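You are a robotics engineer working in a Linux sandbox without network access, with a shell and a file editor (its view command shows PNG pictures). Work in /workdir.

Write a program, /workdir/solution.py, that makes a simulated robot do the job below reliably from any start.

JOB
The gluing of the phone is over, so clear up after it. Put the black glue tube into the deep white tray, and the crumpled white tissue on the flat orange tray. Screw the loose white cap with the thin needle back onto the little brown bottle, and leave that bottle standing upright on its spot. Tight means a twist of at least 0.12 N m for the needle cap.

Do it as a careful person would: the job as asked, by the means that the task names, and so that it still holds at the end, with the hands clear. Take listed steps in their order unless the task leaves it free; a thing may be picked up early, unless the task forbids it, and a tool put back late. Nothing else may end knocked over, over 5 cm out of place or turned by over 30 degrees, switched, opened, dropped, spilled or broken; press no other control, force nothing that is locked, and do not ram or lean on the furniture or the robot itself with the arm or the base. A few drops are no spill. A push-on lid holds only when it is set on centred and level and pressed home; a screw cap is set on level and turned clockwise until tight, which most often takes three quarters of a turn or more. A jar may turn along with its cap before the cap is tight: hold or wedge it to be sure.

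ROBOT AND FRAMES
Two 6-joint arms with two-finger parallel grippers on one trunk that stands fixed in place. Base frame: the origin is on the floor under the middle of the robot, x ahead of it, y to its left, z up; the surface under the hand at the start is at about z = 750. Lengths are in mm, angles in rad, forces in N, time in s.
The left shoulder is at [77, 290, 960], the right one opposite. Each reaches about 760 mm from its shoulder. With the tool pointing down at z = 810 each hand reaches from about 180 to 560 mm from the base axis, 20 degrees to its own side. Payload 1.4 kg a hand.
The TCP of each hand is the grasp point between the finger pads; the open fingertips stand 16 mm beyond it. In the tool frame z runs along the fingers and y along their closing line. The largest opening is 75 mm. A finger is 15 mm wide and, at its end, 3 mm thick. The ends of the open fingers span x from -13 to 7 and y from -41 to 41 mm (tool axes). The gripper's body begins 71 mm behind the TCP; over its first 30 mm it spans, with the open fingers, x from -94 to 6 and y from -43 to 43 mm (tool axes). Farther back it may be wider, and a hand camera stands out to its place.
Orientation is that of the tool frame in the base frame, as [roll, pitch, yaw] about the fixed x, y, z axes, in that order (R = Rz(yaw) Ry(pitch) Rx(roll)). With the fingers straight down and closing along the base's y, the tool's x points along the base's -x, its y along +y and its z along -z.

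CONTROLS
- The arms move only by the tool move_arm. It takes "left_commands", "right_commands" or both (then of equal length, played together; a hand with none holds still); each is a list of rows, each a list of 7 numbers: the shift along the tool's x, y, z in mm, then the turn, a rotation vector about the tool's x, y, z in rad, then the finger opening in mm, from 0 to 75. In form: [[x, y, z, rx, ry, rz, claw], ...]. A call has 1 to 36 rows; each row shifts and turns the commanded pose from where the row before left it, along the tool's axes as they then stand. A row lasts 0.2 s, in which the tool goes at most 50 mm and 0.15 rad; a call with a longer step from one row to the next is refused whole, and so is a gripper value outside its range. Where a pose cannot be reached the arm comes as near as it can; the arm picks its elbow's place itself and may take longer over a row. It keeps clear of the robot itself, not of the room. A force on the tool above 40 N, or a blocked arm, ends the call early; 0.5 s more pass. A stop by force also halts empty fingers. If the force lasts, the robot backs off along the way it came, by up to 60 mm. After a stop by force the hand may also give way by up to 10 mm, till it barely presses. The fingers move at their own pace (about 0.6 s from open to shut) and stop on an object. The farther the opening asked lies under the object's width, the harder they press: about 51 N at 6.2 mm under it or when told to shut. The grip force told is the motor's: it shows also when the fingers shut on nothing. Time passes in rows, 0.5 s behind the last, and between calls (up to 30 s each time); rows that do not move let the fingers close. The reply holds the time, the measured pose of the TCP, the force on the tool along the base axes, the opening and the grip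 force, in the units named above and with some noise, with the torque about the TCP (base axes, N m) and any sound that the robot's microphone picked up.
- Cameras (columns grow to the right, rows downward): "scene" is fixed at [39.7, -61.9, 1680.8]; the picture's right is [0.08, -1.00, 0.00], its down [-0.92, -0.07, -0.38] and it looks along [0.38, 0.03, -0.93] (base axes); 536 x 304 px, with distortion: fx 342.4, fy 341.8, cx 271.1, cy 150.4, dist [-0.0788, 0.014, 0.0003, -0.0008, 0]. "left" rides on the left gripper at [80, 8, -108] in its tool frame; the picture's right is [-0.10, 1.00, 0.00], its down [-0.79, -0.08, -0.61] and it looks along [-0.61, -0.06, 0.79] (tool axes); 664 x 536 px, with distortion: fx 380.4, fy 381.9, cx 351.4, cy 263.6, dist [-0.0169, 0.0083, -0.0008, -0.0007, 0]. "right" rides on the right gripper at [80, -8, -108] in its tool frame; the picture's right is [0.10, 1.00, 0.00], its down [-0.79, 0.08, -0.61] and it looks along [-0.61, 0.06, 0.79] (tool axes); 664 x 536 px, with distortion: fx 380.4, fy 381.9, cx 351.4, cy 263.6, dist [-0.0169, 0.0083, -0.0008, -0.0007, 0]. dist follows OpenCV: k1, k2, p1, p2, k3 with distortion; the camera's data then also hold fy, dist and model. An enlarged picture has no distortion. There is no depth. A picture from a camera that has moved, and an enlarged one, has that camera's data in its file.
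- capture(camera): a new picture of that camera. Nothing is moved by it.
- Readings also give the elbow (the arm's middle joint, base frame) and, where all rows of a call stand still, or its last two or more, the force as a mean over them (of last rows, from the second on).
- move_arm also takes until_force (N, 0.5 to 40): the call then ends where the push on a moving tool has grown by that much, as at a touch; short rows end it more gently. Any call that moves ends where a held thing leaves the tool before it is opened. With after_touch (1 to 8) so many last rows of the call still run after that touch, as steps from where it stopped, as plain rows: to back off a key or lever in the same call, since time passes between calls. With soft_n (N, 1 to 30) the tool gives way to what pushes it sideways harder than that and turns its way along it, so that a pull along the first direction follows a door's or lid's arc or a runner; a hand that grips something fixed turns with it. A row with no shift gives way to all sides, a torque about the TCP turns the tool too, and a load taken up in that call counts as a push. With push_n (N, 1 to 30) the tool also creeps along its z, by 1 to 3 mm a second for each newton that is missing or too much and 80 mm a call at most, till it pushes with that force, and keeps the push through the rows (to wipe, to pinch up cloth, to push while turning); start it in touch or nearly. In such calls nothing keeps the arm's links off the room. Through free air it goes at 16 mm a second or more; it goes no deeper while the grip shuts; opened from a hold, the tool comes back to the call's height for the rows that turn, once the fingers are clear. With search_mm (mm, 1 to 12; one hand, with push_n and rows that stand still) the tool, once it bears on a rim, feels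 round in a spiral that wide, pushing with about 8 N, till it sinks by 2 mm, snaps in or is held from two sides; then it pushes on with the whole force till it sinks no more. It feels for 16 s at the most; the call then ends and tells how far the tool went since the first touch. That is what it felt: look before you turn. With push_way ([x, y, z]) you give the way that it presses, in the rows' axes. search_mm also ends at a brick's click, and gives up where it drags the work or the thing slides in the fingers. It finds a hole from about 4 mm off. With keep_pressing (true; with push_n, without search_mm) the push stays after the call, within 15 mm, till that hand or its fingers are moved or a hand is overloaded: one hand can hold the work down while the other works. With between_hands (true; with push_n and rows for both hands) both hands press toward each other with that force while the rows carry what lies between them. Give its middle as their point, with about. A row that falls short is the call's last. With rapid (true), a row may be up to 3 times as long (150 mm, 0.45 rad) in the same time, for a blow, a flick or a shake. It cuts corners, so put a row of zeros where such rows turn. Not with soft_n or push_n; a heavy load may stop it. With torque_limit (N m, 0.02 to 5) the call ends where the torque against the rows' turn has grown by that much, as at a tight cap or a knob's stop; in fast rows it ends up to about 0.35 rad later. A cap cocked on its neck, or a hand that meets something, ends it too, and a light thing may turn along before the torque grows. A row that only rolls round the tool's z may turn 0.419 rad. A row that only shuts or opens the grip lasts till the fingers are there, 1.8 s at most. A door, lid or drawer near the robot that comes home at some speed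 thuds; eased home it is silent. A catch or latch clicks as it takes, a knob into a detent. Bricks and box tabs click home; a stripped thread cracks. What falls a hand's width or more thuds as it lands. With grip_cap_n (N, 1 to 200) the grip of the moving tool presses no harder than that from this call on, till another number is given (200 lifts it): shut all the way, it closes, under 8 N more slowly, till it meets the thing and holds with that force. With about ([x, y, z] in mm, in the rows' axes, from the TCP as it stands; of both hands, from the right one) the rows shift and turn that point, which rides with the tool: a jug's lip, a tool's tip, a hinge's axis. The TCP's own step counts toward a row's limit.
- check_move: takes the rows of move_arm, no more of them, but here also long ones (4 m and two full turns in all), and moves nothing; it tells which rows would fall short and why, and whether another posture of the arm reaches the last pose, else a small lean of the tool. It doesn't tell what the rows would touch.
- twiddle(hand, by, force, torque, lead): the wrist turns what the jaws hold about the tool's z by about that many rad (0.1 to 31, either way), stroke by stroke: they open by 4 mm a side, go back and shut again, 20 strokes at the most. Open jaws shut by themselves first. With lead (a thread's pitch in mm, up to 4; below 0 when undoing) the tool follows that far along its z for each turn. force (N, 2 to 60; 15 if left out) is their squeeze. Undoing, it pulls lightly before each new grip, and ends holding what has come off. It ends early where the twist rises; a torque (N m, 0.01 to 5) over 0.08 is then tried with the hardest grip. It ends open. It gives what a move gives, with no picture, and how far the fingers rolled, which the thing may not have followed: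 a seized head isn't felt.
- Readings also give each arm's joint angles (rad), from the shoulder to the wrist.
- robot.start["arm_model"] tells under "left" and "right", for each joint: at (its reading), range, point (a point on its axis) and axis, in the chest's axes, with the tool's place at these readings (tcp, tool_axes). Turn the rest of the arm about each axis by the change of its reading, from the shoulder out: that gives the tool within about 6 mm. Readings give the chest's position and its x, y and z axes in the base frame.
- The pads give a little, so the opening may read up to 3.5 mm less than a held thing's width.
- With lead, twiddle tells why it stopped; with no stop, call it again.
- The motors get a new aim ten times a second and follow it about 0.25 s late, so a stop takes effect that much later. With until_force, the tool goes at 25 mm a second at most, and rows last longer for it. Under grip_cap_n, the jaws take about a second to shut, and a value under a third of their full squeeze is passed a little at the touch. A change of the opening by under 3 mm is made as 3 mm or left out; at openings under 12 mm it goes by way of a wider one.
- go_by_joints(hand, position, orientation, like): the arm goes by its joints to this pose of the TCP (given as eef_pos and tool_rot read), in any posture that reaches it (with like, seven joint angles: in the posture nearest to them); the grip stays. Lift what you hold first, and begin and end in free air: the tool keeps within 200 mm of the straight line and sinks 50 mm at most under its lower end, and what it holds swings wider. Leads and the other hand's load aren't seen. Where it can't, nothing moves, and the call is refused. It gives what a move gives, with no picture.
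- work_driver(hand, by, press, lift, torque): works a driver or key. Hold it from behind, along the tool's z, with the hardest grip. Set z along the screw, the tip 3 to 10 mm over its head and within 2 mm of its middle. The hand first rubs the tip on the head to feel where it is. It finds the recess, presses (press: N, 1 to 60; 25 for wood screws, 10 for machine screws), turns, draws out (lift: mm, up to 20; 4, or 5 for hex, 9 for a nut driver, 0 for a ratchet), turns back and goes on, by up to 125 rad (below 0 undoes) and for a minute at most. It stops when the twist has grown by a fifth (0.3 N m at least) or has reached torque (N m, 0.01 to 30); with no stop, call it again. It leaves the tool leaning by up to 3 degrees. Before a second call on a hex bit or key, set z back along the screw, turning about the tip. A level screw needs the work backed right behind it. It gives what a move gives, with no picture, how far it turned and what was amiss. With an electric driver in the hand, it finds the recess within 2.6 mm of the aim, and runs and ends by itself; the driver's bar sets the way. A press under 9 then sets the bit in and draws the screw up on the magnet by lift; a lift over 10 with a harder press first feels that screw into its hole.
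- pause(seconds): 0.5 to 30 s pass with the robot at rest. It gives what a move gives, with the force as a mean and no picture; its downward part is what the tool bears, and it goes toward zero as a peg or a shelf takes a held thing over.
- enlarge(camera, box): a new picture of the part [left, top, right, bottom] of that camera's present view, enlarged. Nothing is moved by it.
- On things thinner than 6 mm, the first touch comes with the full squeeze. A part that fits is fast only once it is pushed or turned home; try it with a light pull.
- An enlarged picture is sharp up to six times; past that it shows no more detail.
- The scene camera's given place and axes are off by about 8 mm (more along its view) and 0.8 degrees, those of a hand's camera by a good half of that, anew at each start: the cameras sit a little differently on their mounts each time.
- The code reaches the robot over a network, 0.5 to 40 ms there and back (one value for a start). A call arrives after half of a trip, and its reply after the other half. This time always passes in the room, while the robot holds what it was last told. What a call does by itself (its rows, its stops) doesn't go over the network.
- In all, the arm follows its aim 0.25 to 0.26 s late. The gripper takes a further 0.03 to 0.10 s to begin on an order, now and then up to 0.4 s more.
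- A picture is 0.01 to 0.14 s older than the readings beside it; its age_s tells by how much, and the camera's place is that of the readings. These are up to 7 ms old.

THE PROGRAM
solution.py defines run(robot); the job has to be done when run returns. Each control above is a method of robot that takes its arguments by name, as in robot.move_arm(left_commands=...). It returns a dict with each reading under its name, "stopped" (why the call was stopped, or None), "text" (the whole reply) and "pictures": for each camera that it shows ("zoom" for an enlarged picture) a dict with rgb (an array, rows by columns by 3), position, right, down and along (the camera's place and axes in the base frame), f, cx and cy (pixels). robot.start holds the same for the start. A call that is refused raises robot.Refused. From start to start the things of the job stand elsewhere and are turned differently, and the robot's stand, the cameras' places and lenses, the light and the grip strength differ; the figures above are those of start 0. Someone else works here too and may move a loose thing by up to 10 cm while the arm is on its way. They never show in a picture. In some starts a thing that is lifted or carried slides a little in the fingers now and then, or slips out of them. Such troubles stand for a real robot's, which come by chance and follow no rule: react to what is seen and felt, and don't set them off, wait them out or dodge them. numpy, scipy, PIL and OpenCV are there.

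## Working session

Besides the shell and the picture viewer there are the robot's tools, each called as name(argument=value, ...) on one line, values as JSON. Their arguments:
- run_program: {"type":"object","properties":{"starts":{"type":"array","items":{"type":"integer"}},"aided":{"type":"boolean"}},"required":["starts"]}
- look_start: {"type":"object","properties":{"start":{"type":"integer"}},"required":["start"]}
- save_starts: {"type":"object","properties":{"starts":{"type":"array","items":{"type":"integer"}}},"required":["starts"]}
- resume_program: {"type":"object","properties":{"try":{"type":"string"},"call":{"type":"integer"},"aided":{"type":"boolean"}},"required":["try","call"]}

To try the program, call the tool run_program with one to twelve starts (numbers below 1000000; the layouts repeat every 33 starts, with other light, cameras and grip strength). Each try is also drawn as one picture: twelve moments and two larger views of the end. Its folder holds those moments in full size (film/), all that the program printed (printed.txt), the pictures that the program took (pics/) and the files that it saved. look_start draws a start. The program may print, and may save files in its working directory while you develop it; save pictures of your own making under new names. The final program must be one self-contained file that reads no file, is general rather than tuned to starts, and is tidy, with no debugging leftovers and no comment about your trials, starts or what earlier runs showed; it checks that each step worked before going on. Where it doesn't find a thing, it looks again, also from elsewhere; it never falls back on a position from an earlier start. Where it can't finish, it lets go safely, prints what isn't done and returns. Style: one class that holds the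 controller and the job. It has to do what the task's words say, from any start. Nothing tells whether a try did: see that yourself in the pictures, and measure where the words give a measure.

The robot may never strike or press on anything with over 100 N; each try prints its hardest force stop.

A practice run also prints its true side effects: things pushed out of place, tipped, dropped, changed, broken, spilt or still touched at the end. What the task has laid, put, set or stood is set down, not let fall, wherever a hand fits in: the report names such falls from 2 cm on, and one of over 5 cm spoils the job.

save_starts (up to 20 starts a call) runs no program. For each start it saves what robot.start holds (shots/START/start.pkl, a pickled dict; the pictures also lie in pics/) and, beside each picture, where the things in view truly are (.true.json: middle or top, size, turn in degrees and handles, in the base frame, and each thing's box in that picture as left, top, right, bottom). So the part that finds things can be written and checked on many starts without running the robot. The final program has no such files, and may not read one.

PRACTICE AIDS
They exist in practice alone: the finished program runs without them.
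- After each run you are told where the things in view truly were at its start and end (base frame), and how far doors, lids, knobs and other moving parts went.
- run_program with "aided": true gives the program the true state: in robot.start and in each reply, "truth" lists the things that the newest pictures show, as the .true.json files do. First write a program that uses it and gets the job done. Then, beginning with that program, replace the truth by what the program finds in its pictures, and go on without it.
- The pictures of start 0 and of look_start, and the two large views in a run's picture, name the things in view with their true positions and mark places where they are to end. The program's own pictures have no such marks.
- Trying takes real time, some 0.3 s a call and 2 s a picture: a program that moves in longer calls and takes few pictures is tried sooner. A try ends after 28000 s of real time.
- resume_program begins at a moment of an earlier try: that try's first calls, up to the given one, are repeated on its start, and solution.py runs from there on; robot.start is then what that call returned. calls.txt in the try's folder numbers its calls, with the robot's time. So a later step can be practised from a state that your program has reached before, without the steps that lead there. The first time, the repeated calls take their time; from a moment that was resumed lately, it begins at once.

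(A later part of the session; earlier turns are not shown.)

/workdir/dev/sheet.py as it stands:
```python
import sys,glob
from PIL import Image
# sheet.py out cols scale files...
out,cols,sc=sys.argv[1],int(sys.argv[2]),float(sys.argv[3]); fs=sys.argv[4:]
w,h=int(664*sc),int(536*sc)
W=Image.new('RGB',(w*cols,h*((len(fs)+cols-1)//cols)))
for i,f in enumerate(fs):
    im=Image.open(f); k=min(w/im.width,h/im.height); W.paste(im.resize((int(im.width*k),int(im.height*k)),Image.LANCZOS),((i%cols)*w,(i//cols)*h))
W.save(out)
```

```bash
cd /workdir; cat runs/019_start0/printed.txt; python dev/sheet.py /tmp/s.png 3 0.75 runs/019_start0/tissue*.png runs/019_start0/tube*.png
```

```text
Traceback (most recent call last):
  File "solution.py", line 689, in run
    v=c.look(h); out.append(v); z=c.zoom(h,np.array([*pos,753]),130); cv2.imwrite(f'{name}{k}.png',z.rgb[...,::-1]); tr(c,('tissue','tube'))
                                                                                                                     ~~^^^^^^^^^^^^^^^^^^^^^
  File "solution.py", line 670, in tr
    print('   ',[(x['name'],x['centre'],x['yaw'],x.get('tilt')) for x in t if any(n in x['name'] for n in names)])
                                        ~^^^^^^^
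KeyError: 'yaw'Traceback (most recent call last):
  File "/workdir/dev/sheet.py", line 8, in <module>
    im=Image.open(f); k=min(w/im.width,h/im.height); W.paste(im.resize((int(im.width*k),int(im.height*k)),Image.LANCZOS),((i%cols)*w,(i//cols)*h))
    fp = builtins.open(filename, "rb")
FileNotFoundError: [Errno 2] No such file or directory: 'runs/019_start0/tube*.png'
```

View /tmp/s.png

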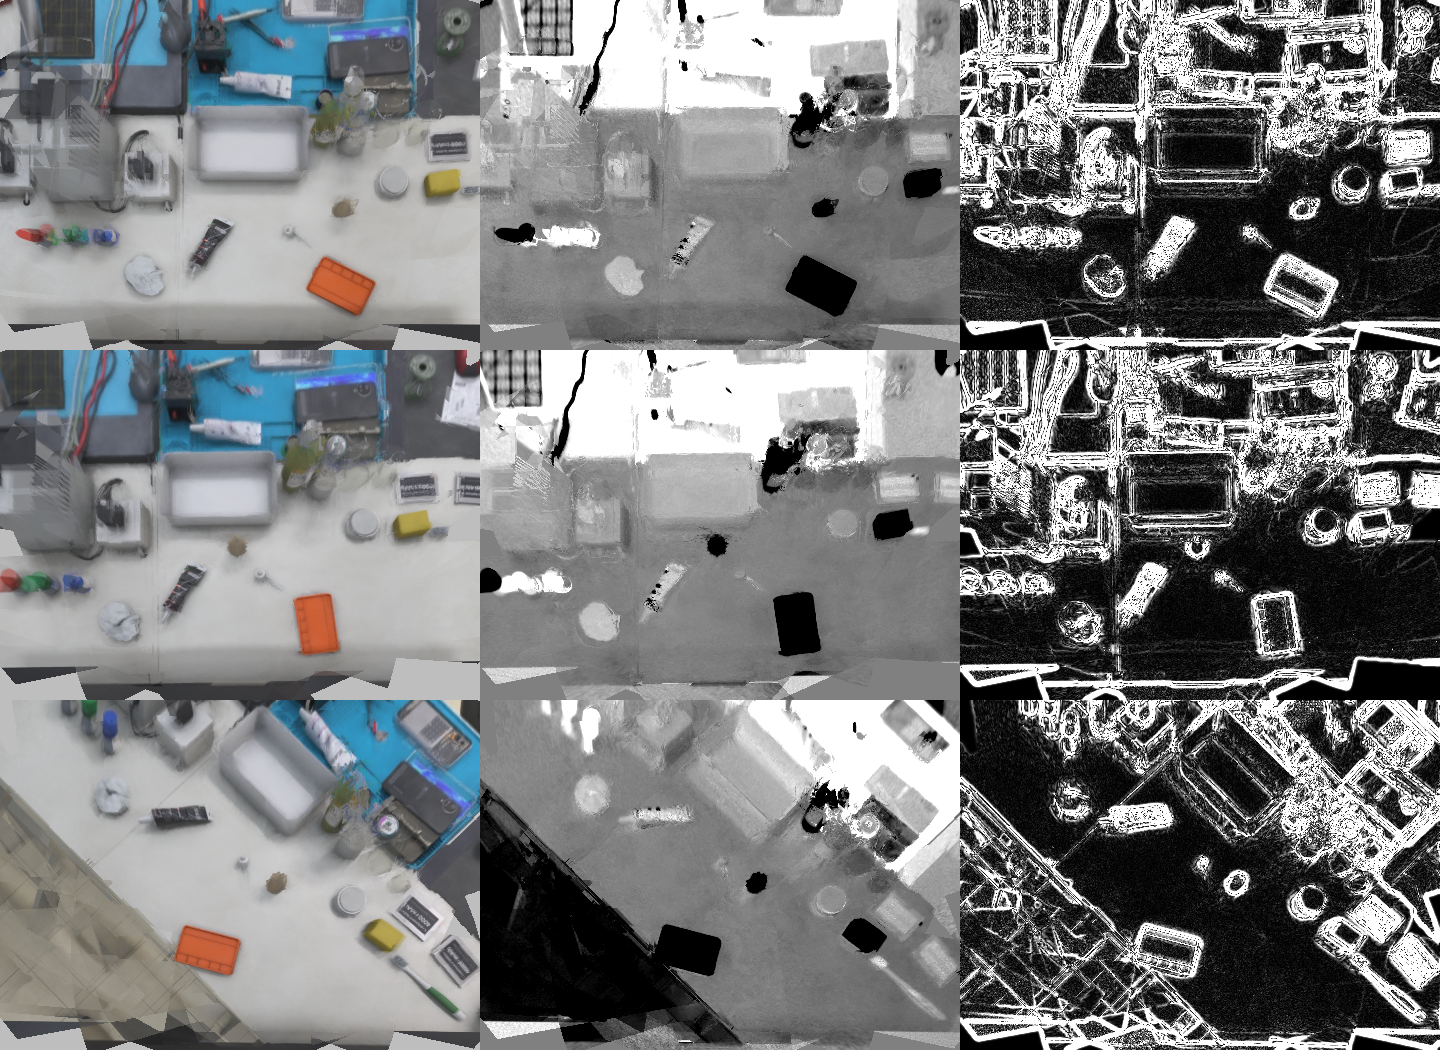

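```bash
cd /workdir; ls; ls dev; wc -l dev/*.py; cat dev/mk.sh; cat dev/p0_head.py dev/p1_geom.py
```

```text
an1.py
an10.py
an2.py
an3.py
an4.py
an5.py
an6.py
an7.py
an8.py
an9.py
ba.pkl
cal
capviews.pkl
dev
pics
runs
shots
solution.py
start0
base.py
dbg.py
e10.py
e11.py
e12.py
e13.py
e14.py
e2.py
e3.py
e4.py
e5.py
e6.py
e7.py
e8.py
e9.py
mk.sh
off.py
p0_head.py
p1_geom.py
p2_cam.py
p3_fit.py
p4_find.py
sheet.py
vis.py
   75 dev/base.py
   63 dev/dbg.py
   24 dev/e10.py
   11 dev/e11.py
   31 dev/e12.py
   23 dev/e13.py
   12 dev/e14.py
   24 dev/e2.py
   24 dev/e3.py
   15 dev/e4.py
   18 dev/e5.py
   22 dev/e6.py
   27 dev/e7.py
   14 dev/e8.py
   22 dev/e9.py
   18 dev/off.py
   44 dev/p0_head.py
  170 dev/p1_geom.py
  186 dev/p2_cam.py
  190 dev/p3_fit.py
   28 dev/p4_find.py
    9 dev/sheet.py
   37 dev/vis.py
 1087 total
#!/bin/bash
cd /workdir/dev; cat p?_*.py dbg.py "$@" > /workdir/solution.py
"""Clears the bench after the gluing: tube into the white tray, tissue onto the orange tray, needle cap onto its bottle.

Poses are 4x4 matrices in the base frame, lengths in mm. The arms' readings are off by constant joint offsets and the
hand cameras sit off their given places, so both are first worked out from the pictures of a survey of the bench.
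"""
from types import SimpleNamespace as Bag

import cv2
import numpy as np
from scipy import ndimage
from scipy.optimize import least_squares
from scipy.spatial.transform import Rotation

HANDS = ("left", "right")
JOINTS = [0, 1, 3, 4, 5, 6]             # the readings that belong to real joints
FRICTION = np.array([4.5, 8.5, 6.5, 4, 4.5, 4.5]) * 1e-3    # how far each joint trails its command, in rad
FLEX = np.array([0.9, 0.9, 0.9, 8, 8, 8]) * 1e-3            # how far each gives unread under a load, in rad / N m
BACKLASH = 0.0022                       # half the free play of a joint, in rad
MASSES = np.array([1.47, 0.98, 0.47, 0.40, 0.72])           # of the links from the upper arm to the gripper, in kg
BENCH = 750.0
UP = np.array([0.0, 0.0, 1.0])

# Things that are round about their z: convex parts from the foot up, as ((radius, height), ...) and visible creases.
CAP = ((((9.2, 0.0), (9.2, 9.5), (7.6, 10.9)), ((1, False),)),
       (((4.95, 10.9), (4.4, 14.9), (1.85, 17.0)), ((1, False),)),
       (((0.44, 17.0), (0.44, 28.8)), ()))
BOTTLE = ((((14.0, 0.0), (15.6, 1.4), (15.6, 32.8), (14.1, 37.2), (9.8, 41.1), (6.0, 43.0)), ()),
          (((6.0, 43.0), (6.0, 49.0), (5.0, 49.0)), ((1, False), (2, True))))
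TETHER = np.array([[-10, -2.4, 1.3], [-17, -2.9, -0.7], [-24, -2.6, -3.7], [-31, -1.8, -7.4], [-38, -1.0, -11.3],
                   [-45, -0.4, -15.0], [-51, 0.0, -18.0]])      # the stiff strap that leaves the cap toward its -x
CAP_LEAN = np.radians(18)               # the strap props the loose cap up so that it leans toward its +x


class Setback(Exception):
    """A step did not work out."""


class ClearUp:
    def __init__(self, robot):
        self.robot = robot
        self.state = dict(robot.start)
        self.bench = BENCH
        self.arms = {hand: self.read_arm(hand) for hand in HANDS}

    # ---------------------------------------------------------------- poses and kinematics

    @staticmethod
    def frame(position=(0, 0, 0), turn=(0, 0, 0)):
        """A pose from a position and a rotation vector or matrix."""
        pose = np.eye(4)
        turn = np.array(turn, float)
        pose[:3, :3] = turn if turn.ndim == 2 else cv2.Rodrigues(turn)[0]
        pose[:3, 3] = position
        return pose

    @staticmethod
    def turn_of(pose):
        return Rotation.from_matrix(pose[:3, :3]).as_rotvec()

    @staticmethod
    def carry(pose, points):
        return np.asarray(points, float) @ pose[:3, :3].T + pose[:3, 3]

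    def tool(self, position, heading=0.0, pitch=0.0, roll=0.0):
        """A tool pose: the camera faces along the heading, and pitch swings the fingers from down to ahead."""
        return self.frame(position, Rotation.from_euler("ZYX", [heading, -pitch, roll]).as_matrix() * [-1, 1, -1])

    def shifted(self, pose, shift):
        return self.frame(shift) @ pose

    def reading(self, hand):
        turn = Rotation.from_euler("xyz", self.state[hand + "_tool_rot"]).as_matrix()
        return self.frame(self.state[hand + "_eef_pos"], turn)

    def joints(self, hand):
        """The joint readings, made finer by the tool's pose. The first joint bears no weight and lags by its play."""
        arm = self.arms[hand]
        angles = self.invert(hand, self.reading(hand), np.array(self.state[hand + "_joint angles"])[JOINTS])[0]
        angles[0] = arm.swivel = np.clip(arm.swivel, angles[0] - BACKLASH, angles[0] + BACKLASH)
        return angles

    def camera_reading(self, picture):
        axes = np.array([picture["right"], picture["down"], picture["along"]]).T
        return self.frame(picture["position"], Rotation.from_matrix(axes).as_matrix())

    def read_arm(self, hand):
        model = self.state["arm_model"][hand]
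        chest = self.frame(self.state["chest position"], np.array(self.state["chest axes"]).T)
        axes = np.array(model["axis"])[JOINTS] @ chest[:3, :3].T
        home = chest @ self.frame(model["tcp"], Rotation.from_matrix(np.array(model["tool_axes"]).T).as_matrix())
        mount = np.linalg.inv(self.reading(hand)) @ self.camera_reading(self.state["pictures"][hand])
        return Bag(at=np.array(model["at"])[JOINTS], limits=np.array(model["range"])[JOINTS], home=home,
                   axes=axes / np.linalg.norm(axes, axis=1, keepdims=True),
                   points=self.carry(chest, np.array(model["point"])[JOINTS]), given_mount=mount, mount=mount,
                   offsets=np.zeros(6), lead=np.zeros(6), swivel=model["at"][0], opening=75.0,
                   side=1 if hand == "left" else -1)

    def chain(self, hand, angles):
        """The tool's pose at these joint angles, and a point on each joint's axis with that axis."""
        arm, pose, points, axes = self.arms[hand], np.eye(4), [], []
        for point, axis, change in zip(arm.points, arm.axes, angles - arm.at):
            points.append(self.carry(pose, point))
            axes.append(pose[:3, :3] @ axis)
            turn = cv2.Rodrigues(axis * change)[0]
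            pose = pose @ self.frame(point - turn @ point, turn)
        return pose @ arm.home, np.array(points), np.array(axes)

    def sag(self, hand, angles):
        """How far the arm's own weight turns each joint beyond its reading."""
        pose, points, axes = self.chain(hand, angles)
        middles = np.array([points[1:3].mean(0), points[2:4].mean(0), points[4], points[5], self.carry(pose, [-44, 0, -95])])
        levers = np.cross(axes[:, None], middles - points[:, None])[..., 2]
        loads = -9.81e-3 * np.triu(levers, -1) @ MASSES
        return FLEX * loads + BACKLASH * np.tanh(loads / 0.1)

    def invert(self, hand, pose, angles):
        for _ in range(30):
            now, points, axes = self.chain(hand, angles)
            miss = np.r_[pose[:3, 3] - now[:3, 3], 200 * cv2.Rodrigues(pose[:3, :3] @ now[:3, :3].T)[0].ravel()]
            if np.linalg.norm(miss) < 0.02:
                return angles, True
            slope = np.r_[np.cross(axes, now[:3, 3] - points).T, 200 * axes.T]
            step = np.linalg.solve(slope.T @ slope + 20 * np.eye(6), slope.T @ miss)
            angles = angles + step * min(1.0, 0.5 / np.abs(step).max())
        return angles, False

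    def solve(self, hand, pose, angles=None):
        """The joint readings that truly put the tool at this pose, and their room to the limits (below 0: none)."""
        arm = self.arms[hand]
        angles, solved = self.invert(hand, pose, (arm.at if angles is None else angles) + arm.offsets)
        angles = angles - arm.offsets - self.sag(hand, angles - arm.offsets)
        room = min((angles - arm.limits[:, 0]).min(), (arm.limits[:, 1] - angles).min(), (angles[2] - 0.2) / 2)
        return angles, room if solved else -1.0

    def true_tool(self, hand, angles=None):
        angles = self.joints(hand) if angles is None else angles
        return self.chain(hand, angles + self.arms[hand].offsets + self.sag(hand, angles))[0]

    # ---------------------------------------------------------------- moving

    def call(self, control, **arguments):
        reply = getattr(self.robot, control)(**arguments)
        self.state.update(reply)
        return reply

    def play(self, hand, postures, pace=1.0, rest=0, **options):
        """Takes the arm through these joint postures, from where it is. Tells why it was stopped, if it was.

        Friction keeps each joint behind its command, so the command leads it in the way that it is to go.
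        """
        arm, angles = self.arms[hand], self.joints(hand)
        lead, aims = arm.lead, [angles + arm.lead]
        for before, after in zip([angles, *postures], postures):
            way = np.sign(after - before) * (np.abs(after - before) > 0.001)
            lead = np.where(way * lead < 0.6 * FRICTION * way ** 2, way * FRICTION, lead)
            aims.append(after + lead)
        poses, rows = [self.chain(hand, aim)[0] for aim in aims], []
        for before, after in zip(poses, poses[1:]):
            step = np.linalg.inv(before) @ after
            turn = self.turn_of(step)
            count = int(max(np.linalg.norm(step[:3, 3]) / 45, np.linalg.norm(turn) / 0.14) / pace) + 1
            for k in range(count):
                shift = cv2.Rodrigues(-turn * k / count)[0] @ step[:3, 3] / count
                rows.append([*shift.tolist(), *(turn / count).tolist(), float(arm.opening)])
        rows += [[0.0] * 6 + [float(arm.opening)]] * rest
        stopped = None
        while rows and not stopped:
            stopped = self.call("move_arm", **{hand + "_commands": rows[:36]}, **options)["stopped"]
            rows = rows[36:]
        arm.lead = np.clip(aims[-1] - self.joints(hand), -2 * FRICTION, 2 * FRICTION) * (not stopped)
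        return stopped

    def postures(self, hand, poses):
        angles, found = self.joints(hand), []
        for pose in poses:
            angles, room = self.solve(hand, pose, angles)
            if room < 0:
                raise Setback(f"the {hand} arm does not reach {pose[:3, 3].round()}")
            found.append(angles)
        return found

    def line(self, hand, pose, **options):
        """A straight move of the tool."""
        return self.play(hand, self.postures(hand, [pose]), **options)

    def swing(self, hand, pose):
        """A move through free air, even in the joints."""
        start, end = self.joints(hand), self.postures(hand, [pose])[0]
        goal, here = self.chain(hand, end)[0], self.chain(hand, start)[0]
        span = max(np.linalg.norm(goal[:3, 3] - here[:3, 3]) / 34, np.abs(end - start).max() / 0.11,
                   np.linalg.norm(self.turn_of(np.linalg.inv(here) @ goal)) / 0.11)
        stopped = self.play(hand, np.linspace(start, end, int(span) + 2)[1:])
        if stopped:
            raise Setback(f"the {hand} arm was stopped: {stopped}")

    def miss(self, hand, pose):
        """How far the fingertips are from where this pose has them, with 1 degree counted as 0.7 mm."""
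        step = np.linalg.inv(pose) @ self.true_tool(hand)
        return max(np.linalg.norm(self.carry(step, [0, 0, 14]) - [0, 0, 14]), 40 * np.linalg.norm(self.turn_of(step)))

    def settle(self, hand, pose, within=0.7, tries=5):
        """Corrects for the joints' friction and sag until the tool is at the pose."""
        for _ in range(tries):
            if self.miss(hand, pose) < within:
                break
            stopped = self.line(hand, pose, pace=0.4, rest=1)
            if stopped:
                raise Setback(f"the {hand} arm was stopped: {stopped}")

    def grip(self, hand, opening, **options):
        self.arms[hand].opening = opening
        self.play(hand, [], rest=2, **options)
        return self.state[hand + "_opening"]
```

```bash
cd /workdir; cat dev/p2_cam.py dev/p3_fit.py
```

```text
    # ---------------------------------------------------------------- pictures

    def view_of(self, hand, picture):
        """A picture without distortion, with the joint readings of its moment."""
        rgb = np.ascontiguousarray(picture["rgb"], np.uint8)
        lens = np.array([[picture["f"], 0, picture["cx"]], [0, picture.get("fy", picture["f"]), picture["cy"]], [0, 0, 1]])
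        if "dist" in picture:
            maps = cv2.initUndistortRectifyMap(lens, np.array(picture["dist"]), None, lens, rgb.shape[1::-1], cv2.CV_32FC1)
            rgb = cv2.remap(rgb, *maps, cv2.INTER_CUBIC, borderMode=cv2.BORDER_REPLICATE)
        view = Bag(hand=hand, rgb=rgb, lens=lens, angles=self.joints(hand), opening=self.state[hand + "_opening"])
        view.tool = self.true_tool(hand, view.angles)
        view.pose = view.tool @ self.arms[hand].mount
        return view

    def look(self, hand):
        return self.view_of(hand, self.robot.capture(camera=hand)["pictures"][hand])

    def zoom(self, hand, point, span):
        """An enlarged picture, some span mm high, round this point."""
        whole = self.view_of(hand, self.robot.start["pictures"][hand])
        size = np.array(whole.rgb.shape[1::-1])
        half = size / size[1] * span / 2 * whole.lens[0, 0] / np.linalg.norm(point - whole.pose[:3, 3])
        half = np.clip(half, size / 12, size / 2)
        middle = np.clip(self.project(whole, point), half, size - half)
        box = np.r_[middle - half, middle + half].round().astype(int).tolist()
        return self.view_of(hand, self.robot.enlarge(camera=hand, box=box)["pictures"]["zoom"])

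    @staticmethod
    def project(view, points):
        local = (np.asarray(points, float) - view.pose[:3, 3]) @ view.pose[:3, :3] @ view.lens.T
        return local[..., :2] / np.maximum(local[..., 2:], 1e-3)

    @staticmethod
    def rays(view, pixels):
        pixels = np.asarray(pixels, float)
        return np.concatenate([pixels, np.ones_like(pixels[..., :1])], -1) @ np.linalg.inv(view.lens).T @ view.pose[:3, :3].T

    def on_level(self, view, pixels, height):
        """Where the rays through these pixels meet a level plane."""
        rays, eye = self.rays(view, pixels), view.pose[:3, 3]
        return eye + rays * (height - eye[2]) / np.minimum(rays[..., 2:], -1e-3)

    # ---------------------------------------------------------------- calibration

    def find_gripper(self, hand, views):
        """Marks the open gripper, which is dark in all of these pictures, and finds its two fingertips."""
        arm = self.arms[hand]
        greys = np.array([cv2.cvtColor(view.rgb, cv2.COLOR_RGB2GRAY) for view in views], np.float32)
        greys /= np.percentile(greys[:, :260], 70, axis=(1, 2), keepdims=True)
        grey = np.sort(greys, axis=0)[-2]
        labels = ndimage.label(grey < 0.62)[0]
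        body = labels == np.bincount(labels[-100:][labels[-100:] > 0]).argmax()
        arm.free = cv2.dilate(ndimage.binary_fill_holes(body).astype(np.uint8), np.ones((9, 9))) == 0
        arm.tips = []
        for side in (-1, 1):
            point = np.array([7.0, side * (views[0].opening / 2 + 1.7), 16.0])
            corner = self.project(views[0], self.carry(views[0].tool, point)).astype(int) - 55
            patch = np.s_[corner[1]:corner[1] + 110, corner[0]:corner[0] + 110]
            fine = cv2.resize(grey[patch], None, fx=4, fy=4, interpolation=cv2.INTER_CUBIC)
            near = cv2.resize(cv2.dilate(body[patch].astype(np.uint8), np.ones((3, 3))), None, fx=4, fy=4) > 0
            rows, columns = np.nonzero(near & (fine < (np.median(fine[~near]) + np.median(fine[near])) / 2))
            tip = np.array([columns[rows < rows.min() + 14].mean() + 0.5, rows.min()]) / 4 - 0.5 + corner
            arm.tips.append((point, (np.linalg.inv(views[0].lens) @ [*tip, 1])[:2]))

    def match(self, views):
        """Spots seen in three or more pictures, as rows of (picture, spot, x / z, y / z in the camera)."""
        sift, matcher, spots, root = cv2.SIFT_create(900, contrastThreshold=0.02), cv2.BFMatcher(), [], {}
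        for view in views:
            grey = cv2.cvtColor(view.rgb, cv2.COLOR_RGB2GRAY)
            keys, marks = sift.detectAndCompute(grey, self.arms[view.hand].free.astype(np.uint8))
            pixels = np.array([key.pt for key in keys]).reshape(-1, 2) - 0.25
            spots.append(((pixels - view.lens[:2, 2]) / np.diag(view.lens)[:2], marks, self.on_level(view, pixels, BENCH + 20)))

        def find(spot):
            while root.setdefault(spot, spot) != spot:
                spot = root[spot]
            return spot

        for i, (here, marks, places) in enumerate(spots):
            for j, (there, others, other_places) in enumerate(spots[:i]):
                if min(len(here), len(there)) < 12:
                    continue
                pairs = np.array([(best.queryIdx, best.trainIdx) for best, second in matcher.knnMatch(marks, others, k=2)
                                  if best.distance < 0.75 * second.distance], int).reshape(-1, 2)
                pairs = pairs[np.linalg.norm(places[pairs[:, 0]] - other_places[pairs[:, 1]], axis=1) < 150]
                if len(pairs) < 12:
                    continue
                agree = cv2.findEssentialMat(here[pairs[:, 0]], there[pairs[:, 1]], np.eye(3), cv2.RANSAC, 0.999, 0.003)[1]
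                if agree is not None and agree.sum() >= 10:
                    for a, b in pairs[agree.ravel() > 0].tolist():
                        root[find((i, a))] = find((j, b))
        tracks = {}
        for spot in list(root):
            tracks.setdefault(find(spot), []).append(spot)
        tracks = [track for track in tracks.values() if 3 <= len(track) == len({i for i, _ in track})]
        return np.array([(i, n, *spots[i][0][k]) for n, track in enumerate(tracks) for i, k in track]).reshape(-1, 4)

    def calibrate(self, views):
        """Bundle adjustment for each arm's joint offsets and camera mount, with a little play in every picture."""
        for hand in HANDS:
            self.find_gripper(hand, [view for view in views if view.hand == hand])
        seen = self.match(views)
        if len(seen) < 100:
            raise Setback("the pictures share too little to calibrate the arms")
        which, spot, where = seen[:, 0].astype(int), seen[:, 1].astype(int), seen[:, 2:]
        focal, count = views[0].lens[0, 0], spot.max() + 1
        spread = np.array(([0.02, 0.005, 0.005, 0.03, 0.03, 0.04, 4, 4, 7] + [0.005] * 3) * 2 + [0.0013] * 6 * len(views))
        sagged = [view.angles + self.sag(view.hand, view.angles) for view in views]
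        columns = np.array([np.r_[12 * HANDS.index(view.hand) + np.arange(12), 24 + 6 * i + np.arange(6)]
                            for i, view in enumerate(views)])

        def mount(hand, own):
            return self.arms[hand].given_mount @ self.frame(own[6:9], own[9:12])

        def cameras(values):
            return np.array([self.chain(view.hand, angles + own[:6] + own[12:])[0] @ mount(view.hand, own)
                             for view, angles, own in zip(views, sagged, values)])

        def errors(poses, points):
            local = np.einsum("nij,ni->nj", poses[which, :3, :3], points[spot] - poses[which, :3, 3])
            return (local[:, :2] / np.maximum(local[:, 2:], 20) - where) * focal / 0.5

        def tip_errors(values):
            found = []
            for k, hand in enumerate(HANDS):
                for point, ray in self.arms[hand].tips:
                    local = self.carry(np.linalg.inv(mount(hand, values[12 * k:])), point)
                    found += list((local[:2] / local[2] - ray) * focal / 0.3)
            return np.array(found)

        def per_spot(values):
            total = np.zeros((count, *values.shape[1:]))
            np.add.at(total, spot, values)
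            return total

        values = np.zeros(len(spread))
        poses = cameras(values[columns])
        rays = np.einsum("nij,nj->ni", poses[which, :3, :3], np.c_[where, np.ones(len(where))])
        points = per_spot(poses[which, :3, 3] + rays * (BENCH + 20 - poses[which, 2, 3:]) / np.minimum(rays[:, 2:], -0.1))
        points /= np.bincount(spot)[:, None]
        for step in range(18):
            poses = cameras(values[columns])
            error = errors(poses, points)
            weight = 1 / np.sqrt(1 + (error ** 2).sum(1, keepdims=True) / max(1.5, 60 * 0.7 ** step) ** 2)
            by_camera = np.zeros((len(seen), 2, len(values)))
            for k, nudge in enumerate(np.eye(18) * 1e-3):
                moved = errors(cameras(values[columns] + nudge * spread[columns]), points)
                by_camera[np.arange(len(seen)), :, columns[which, k]] = (moved - error) / 1e-3 * weight
            by_point = np.stack([(errors(poses, points + nudge) - error) / 0.01 * weight for nudge in np.eye(3) * 0.01], -1)
            error, tips = error * weight, tip_errors(values)
            by_tip = np.stack([(tip_errors(values + nudge) - tips) / 1e-3 for nudge in np.diag(spread) * 1e-3], -1)
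            inverse = np.linalg.inv(per_spot(by_point.transpose(0, 2, 1) @ by_point) + 1e-4 * np.eye(3))
            link = per_spot(by_camera.transpose(0, 2, 1) @ by_point)
            pull = per_spot(np.einsum("nai,na->ni", by_point, error))
            flat = by_camera.reshape(-1, len(values))
            normal = flat.T @ flat + by_tip.T @ by_tip + np.eye(len(values))
            normal -= np.tensordot(link @ inverse, link, ([0, 2], [0, 2]))
            slope = flat.T @ error.ravel() + by_tip.T @ tips + values / spread - np.einsum("pik,pk->i", link @ inverse, pull)
            change = -np.linalg.solve(normal, slope)
            values += change * spread
            points -= np.einsum("pij,pj->pi", inverse, pull + change @ link)
        for k, hand in enumerate(HANDS):
            self.arms[hand].offsets, self.arms[hand].mount = values[12 * k:12 * k + 6], mount(hand, values[12 * k:])
        for view, pose in zip(views, cameras(values[columns])):
            view.pose, view.tool = pose, pose @ np.linalg.inv(self.arms[view.hand].mount)
        self.dbg = Bag(values=values, points=points, err=errors(poses, points) * .5, which=which, spot=spot, cov=np.linalg.inv(normal), spread=spread)  # DBG

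    def park(self, hand):
        self.swing(hand, self.tool([250, 330 * self.arms[hand].side, 970], 0, 0.15))

    def survey(self):
        """Pictures of the whole bench from both hands, in postures that differ in every joint."""
        stations = ((230, 250, 970, 15, 3, 0), (400, 310, 970, -5, 25, 12), (400, 330, 940, -65, 12, -8),
                    (440, 150, 980, -25, 32, -10), (390, 90, 940, 50, 18, 10), (400, -20, 950, -5, 12, -10),
                    (270, 0, 960, -35, 0, 8), (300, 120, 930, -95, 22, 0), (350, 170, 980, 5, 42, 0))
        views = [self.view_of(hand, self.robot.start["pictures"][hand]) for hand in HANDS]
        self.park("right")
        for hand in HANDS:
            side = self.arms[hand].side
            for x, y, z, *angles in stations:
                self.swing(hand, self.tool([x, y * side, z], *np.radians(angles) * [side, 1, side]))
                self.play(hand, [], rest=1)
                views.append(self.look(hand))
            self.park(hand)
        return views

    # ---------------------------------------------------------------- fitting round things to a picture

    def outline(self, view, shape, pose, step=4.0):
        """Points (in the thing's frame) on the visible edges of a round thing, and the edges' normals in the picture."""
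        angles = np.arange(48) * np.pi / 24
        circle = np.c_[np.cos(angles), np.sin(angles)]
        eye = self.carry(np.linalg.inv(pose), view.pose[:3, 3])
        facing = circle @ eye[:2] > 0.35 * np.linalg.norm(eye[:2])
        points, normals, nearer = [], [], []
        for profile, creases in shape[::-1]:
            rings = np.concatenate([np.c_[radius * circle, np.full(48, height)] for radius, height in profile])
            pixels = self.project(view, self.carry(pose, rings)).astype(np.float32)
            hull = cv2.convexHull(pixels, returnPoints=False)[:, 0]
            sides = list(zip(hull, np.roll(hull, -1)))
            for ring, whole in creases:
                index = 48 * ring + np.arange(48)
                sides += list(zip(index[facing | whole], np.roll(index, -1)[facing | whole]))
            ahead = 0.0
            for a, b in sides:
                along = pixels[b] - pixels[a]
                length = max(float(np.linalg.norm(along)), 1e-6)
                for share in np.arange(ahead, length, step) / length:
                    pixel = (pixels[a] + share * along).tolist()
                    if all(cv2.pointPolygonTest(other, pixel, True) < -step / 2 for other in nearer):
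                        points.append(rings[a] + share * (rings[b] - rings[a]))
                        normals.append([along[1] / length, -along[0] / length])
                ahead = (ahead - length) % step
            nearer.append(pixels[hull])
        return np.array(points).reshape(-1, 3), np.array(normals).reshape(-1, 2)

    @staticmethod
    def tones(view, blur=1.0):
        """The picture in logarithms, where contrasts do not depend on the light."""
        return cv2.GaussianBlur(np.log(view.rgb.astype(np.float32) + 20), (0, 0), blur)

    @staticmethod
    def sample(image, pixels):
        return cv2.remap(image, np.asarray(pixels, np.float32), None, cv2.INTER_LINEAR, borderMode=cv2.BORDER_REPLICATE)

    def edges(self, tones, pixels, normals, reach):
        """The nearest clear edge along each normal, and its contrast."""
        steps = np.arange(-reach - 1, reach + 1.01, 0.5)
        across, along = pixels[:, None] + steps[:, None] * normals[:, None], normals[:, None, ::-1] * [1, -1]
        profile = sum(self.sample(tones, across + k * along) for k in (-2, 0, 2)) / 3
        contrast, steps = np.linalg.norm(profile[:, 4:] - profile[:, :-4], axis=2), steps[2:-2]
        liking = np.minimum(contrast, 0.12 + 0.1 * contrast) * np.exp(-(steps / reach) ** 2)
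        peak = (contrast[:, 1:-1] >= contrast[:, :-2]) & (contrast[:, 1:-1] >= contrast[:, 2:])
        best, rows = (liking[:, 1:-1] * peak).argmax(1) + 1, np.arange(len(pixels))
        before, top, after = (contrast[rows, best + k] for k in (-1, 0, 1))
        fine = np.clip(0.25 * (before - after) / np.minimum(before - 2 * top + after, -1e-9), -0.25, 0.25)
        return pixels + normals * (steps[best] + fine)[:, None], top * peak[rows, best - 1]

    def fit(self, view, shape, pose, spread, hidden=None, reaches=(10, 8, 6, 4, 3, 3)):
        """Fits a round thing's place and lean to the picture's edges. spread: how far each may be off, in its frame.

        Returns the pose and the share of the outline that lies on edges.
        """
        tones, size = self.tones(view), np.array(view.rgb.shape[1::-1])
        change, spread, share = np.zeros(5), np.array(spread, float), 0.0

        def moved(change):
            return pose @ self.frame(change[:3], [*change[3:], 0])

        for reach in reaches:
            points, normals = self.outline(view, shape, moved(change))
            pixels = self.project(view, self.carry(moved(change), points))
            shown = ((pixels > 3) & (pixels < size - 4)).all(1)
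            if hidden is not None:
                shown[shown] = ~hidden[pixels[shown, 1].astype(int), pixels[shown, 0].astype(int)]
            if shown.sum() < 25:
                return moved(change), 0.0
            points, normals = points[shown], normals[shown]
            found, contrast = self.edges(tones, pixels[shown], normals, reach)

            def gaps(change):
                return ((self.project(view, self.carry(moved(change), points)) - found) * normals).sum(1)

            for _ in range(3):
                gap = gaps(change)
                weight = np.minimum(contrast / 0.05, 1) / np.hypot(1, gap / (reach / 4)) / max(1.5, reach / 2)
                slope = np.stack([(gaps(change + nudge) - gap) / 1e-3 for nudge in np.diag(spread) * 1e-3], 1) * weight[:, None]
                change = change - spread * np.linalg.solve(slope.T @ slope + np.eye(5), slope.T @ (gap * weight) + change / spread)
            share = float(np.mean((np.abs(gaps(change)) < 1.2) & (contrast > 0.02)))
        return moved(change), share

    @staticmethod
    def slide(terms, reach):
        """Slides sets of pixels over their feature maps together. Returns the best shift and the sum of their means."""
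        side = 2 * reach + 1
        total = np.zeros((side, side), np.float32)
        for image, pixels in terms:
            padded = np.pad(image, side)
            corners = np.round(pixels).astype(int) + reach + 1
            for x, y in corners[((corners >= 0) & (corners <= np.array(image.shape[::-1]) + side)).all(1)]:
                total += padded[y:y + side, x:x + side] / len(pixels)
        y, x = np.unravel_index(np.argmax(total), total.shape)
        return np.array([x, y]) - reach, float(total[y, x])

    def scale(self, view, point):
        """Pixels to the millimetre at this point."""
        return view.lens[0, 0] / ((point - view.pose[:3, 3]) @ view.pose[:3, 2])

    @staticmethod
    def shrunk(view, factor):
        small = Bag(**vars(view))
        small.rgb = cv2.resize(view.rgb, None, fx=factor, fy=factor, interpolation=cv2.INTER_AREA)
        small.lens = np.array([[factor, 0, factor / 2 - 0.5], [0, factor, factor / 2 - 0.5], [0, 0, 1]]) @ view.lens
        return small

    def edge_terms(self, view, shape, pose, maps):
        """An outline's pixels, sorted to the maps of edges that run their way."""
        points, normals = self.outline(view, shape, pose, 2.5)
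        pixels = self.project(view, self.carry(pose, points))
        bins = np.round(np.arctan2(normals[:, 1], normals[:, 0]) / np.pi * len(maps)).astype(int) % len(maps)
        return [(image * np.float32(np.mean(bins == k)), pixels[bins == k]) for k, image in enumerate(maps) if (bins == k).any()]

    def edge_maps(self, view, full):
        """For six directions, how clear an edge lies across it, from 0 to 1 at this contrast a pixel."""
        tones = self.tones(view, 0.8)
        right, down = cv2.Sobel(tones, -1, 1, 0) / 8, cv2.Sobel(tones, -1, 0, 1) / 8
        slopes = [np.linalg.norm(right * np.cos(a) + down * np.sin(a), axis=2) for a in np.arange(6, dtype=np.float32) * np.pi / 6]
        clear = [np.clip((slopes[k] - slopes[k - 3]) / full, -0.5, 1).astype(np.float32) for k in range(6)]
        return [cv2.GaussianBlur(cv2.dilate(image, np.ones((2, 2))), (0, 0), 0.8) for image in clear]

    def cap_maps(self, view, scale):
        """Where the picture is like the needle (thin and dark) and like the strap (thin and bluer than around)."""
        tones = self.tones(view, 0.6)
        grey, blue = tones.mean(2), cv2.GaussianBlur(tones[..., 2] + tones[..., 1] - 2 * tones[..., 0], (0, 0), max(0.5 * scale, 0.8))

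        def disc(width):
            return cv2.getStructuringElement(cv2.MORPH_ELLIPSE, (2 * int(width * scale / 2) + 3,) * 2)

        needle = np.clip(cv2.morphologyEx(grey, cv2.MORPH_BLACKHAT, disc(2.0)) / 0.4, 0, 1)
        strap = np.clip(cv2.morphologyEx(blue, cv2.MORPH_TOPHAT, disc(6.0)) / 0.2, 0, 1)
        return cv2.dilate(needle, np.ones((2, 2))), cv2.GaussianBlur(cv2.dilate(strap, disc(2.0)), (0, 0), scale)

    def resting_cap(self, place, heading):
        turn = Rotation.from_euler("ZY", [heading, CAP_LEAN]).as_matrix()
        return self.frame([place[0], place[1], BENCH + CAP[0][0][0][0] * np.sin(CAP_LEAN)], turn)

    def slid(self, view, pose, shift):
        """The pose, moved at its height so that it shows this many pixels farther on."""
        moved = pose.copy()
        moved[:3, 3] = self.on_level(view, self.project(view, pose[:3, 3]) + shift, pose[2, 3])
        return moved

    def find_cap(self, view, guesses, reach, spread=(4, 4, 4, 0.12, 0.08), hidden=None):
        """The cap in an enlarged picture, turned like one of the guessed poses and within reach mm of it."""
        small = self.shrunk(view, min(1.0, 3.0 / self.scale(view, guesses[0][:3, 3])))
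        scale = self.scale(small, guesses[0][:3, 3])
        edges, (needle, strap) = self.edge_maps(small, 0.04), self.cap_maps(small, scale)
        marks = ((needle, np.outer(np.linspace(18, 28, 8), UP)), (-0.3 * needle, np.outer([30.5, 32], UP)), (strap, TETHER))
        best = (-1.0, None)
        for pose in guesses:
            for span in (reach, 4):
                terms = [(image, self.project(small, self.carry(pose, points))) for image, points in marks]
                shift, score = self.slide(terms + self.edge_terms(small, CAP, pose, edges), int(span * scale))
                pose = self.slid(small, pose, shift)
            best = max(best, (score, pose), key=lambda found: found[0])
        pose, share = self.fit(view, CAP, best[1], spread, hidden)
        return pose, share, best[0]

    def find_bottle(self, view, guess, reach, hidden=None):
        """The upright bottle in an enlarged picture, within reach mm of the guess."""
        small = self.shrunk(view, min(1.0, 2.0 / self.scale(view, guess)))
        scale, pose, tones = self.scale(small, guess), self.frame(guess), self.tones(small)
        edges = self.edge_maps(small, 0.06)
        brown = tones[..., 0] - tones[..., 2]
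        brown = np.clip((brown - np.median(brown)) / 0.15, 0, 1)
        for span in (reach, 4):
            body = self.project(small, self.carry(pose, [[x, y, z] for x in (-8, 8) for y in (-8, 8) for z in (5, 15, 25, 35)]))
            shift, score = self.slide(self.edge_terms(small, BOTTLE, pose, edges) + [(brown, body)], int(span * scale))
            pose = self.slid(small, pose, shift)
        pose, share = self.fit(view, BOTTLE, pose, [4, 4, 4, 0.03, 0.03], hidden)
        return pose, share, score

    def covered(self, view, cap=None):
        """The part of a picture that the fingers, and the cap at this pose, may cover."""
        mask, half = np.zeros(view.rgb.shape[:2], np.uint8), view.opening / 2
        solids = [self.carry(view.tool, [(x, side * (half + y), z) for z, xs, ys in ((16.5, (-4, 7.5), (-0.5, 4)), (-35, (-30, 7.5), (-0.5, 22)))
                                         for x in xs for y in ys]) for side in (-1, 1)]
        if cap is not None:
            ring = np.c_[np.cos(np.arange(25) / 4), np.sin(np.arange(25) / 4)]
            solids.append(self.carry(cap, np.concatenate([np.c_[r * ring, np.full(25, z)] for r, z in ((9.7, -0.3), (9.7, 11), (1, 29))])))
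            strap = self.project(view, self.carry(cap, TETHER)).astype(np.int32)
            cv2.polylines(mask, [strap], False, 1, int(4 * self.scale(view, cap[:3, 3])) + 1)
        for solid in solids:
            cv2.fillConvexPoly(mask, cv2.convexHull(self.project(view, solid).astype(np.int32)), 1)
        return mask > 0
```

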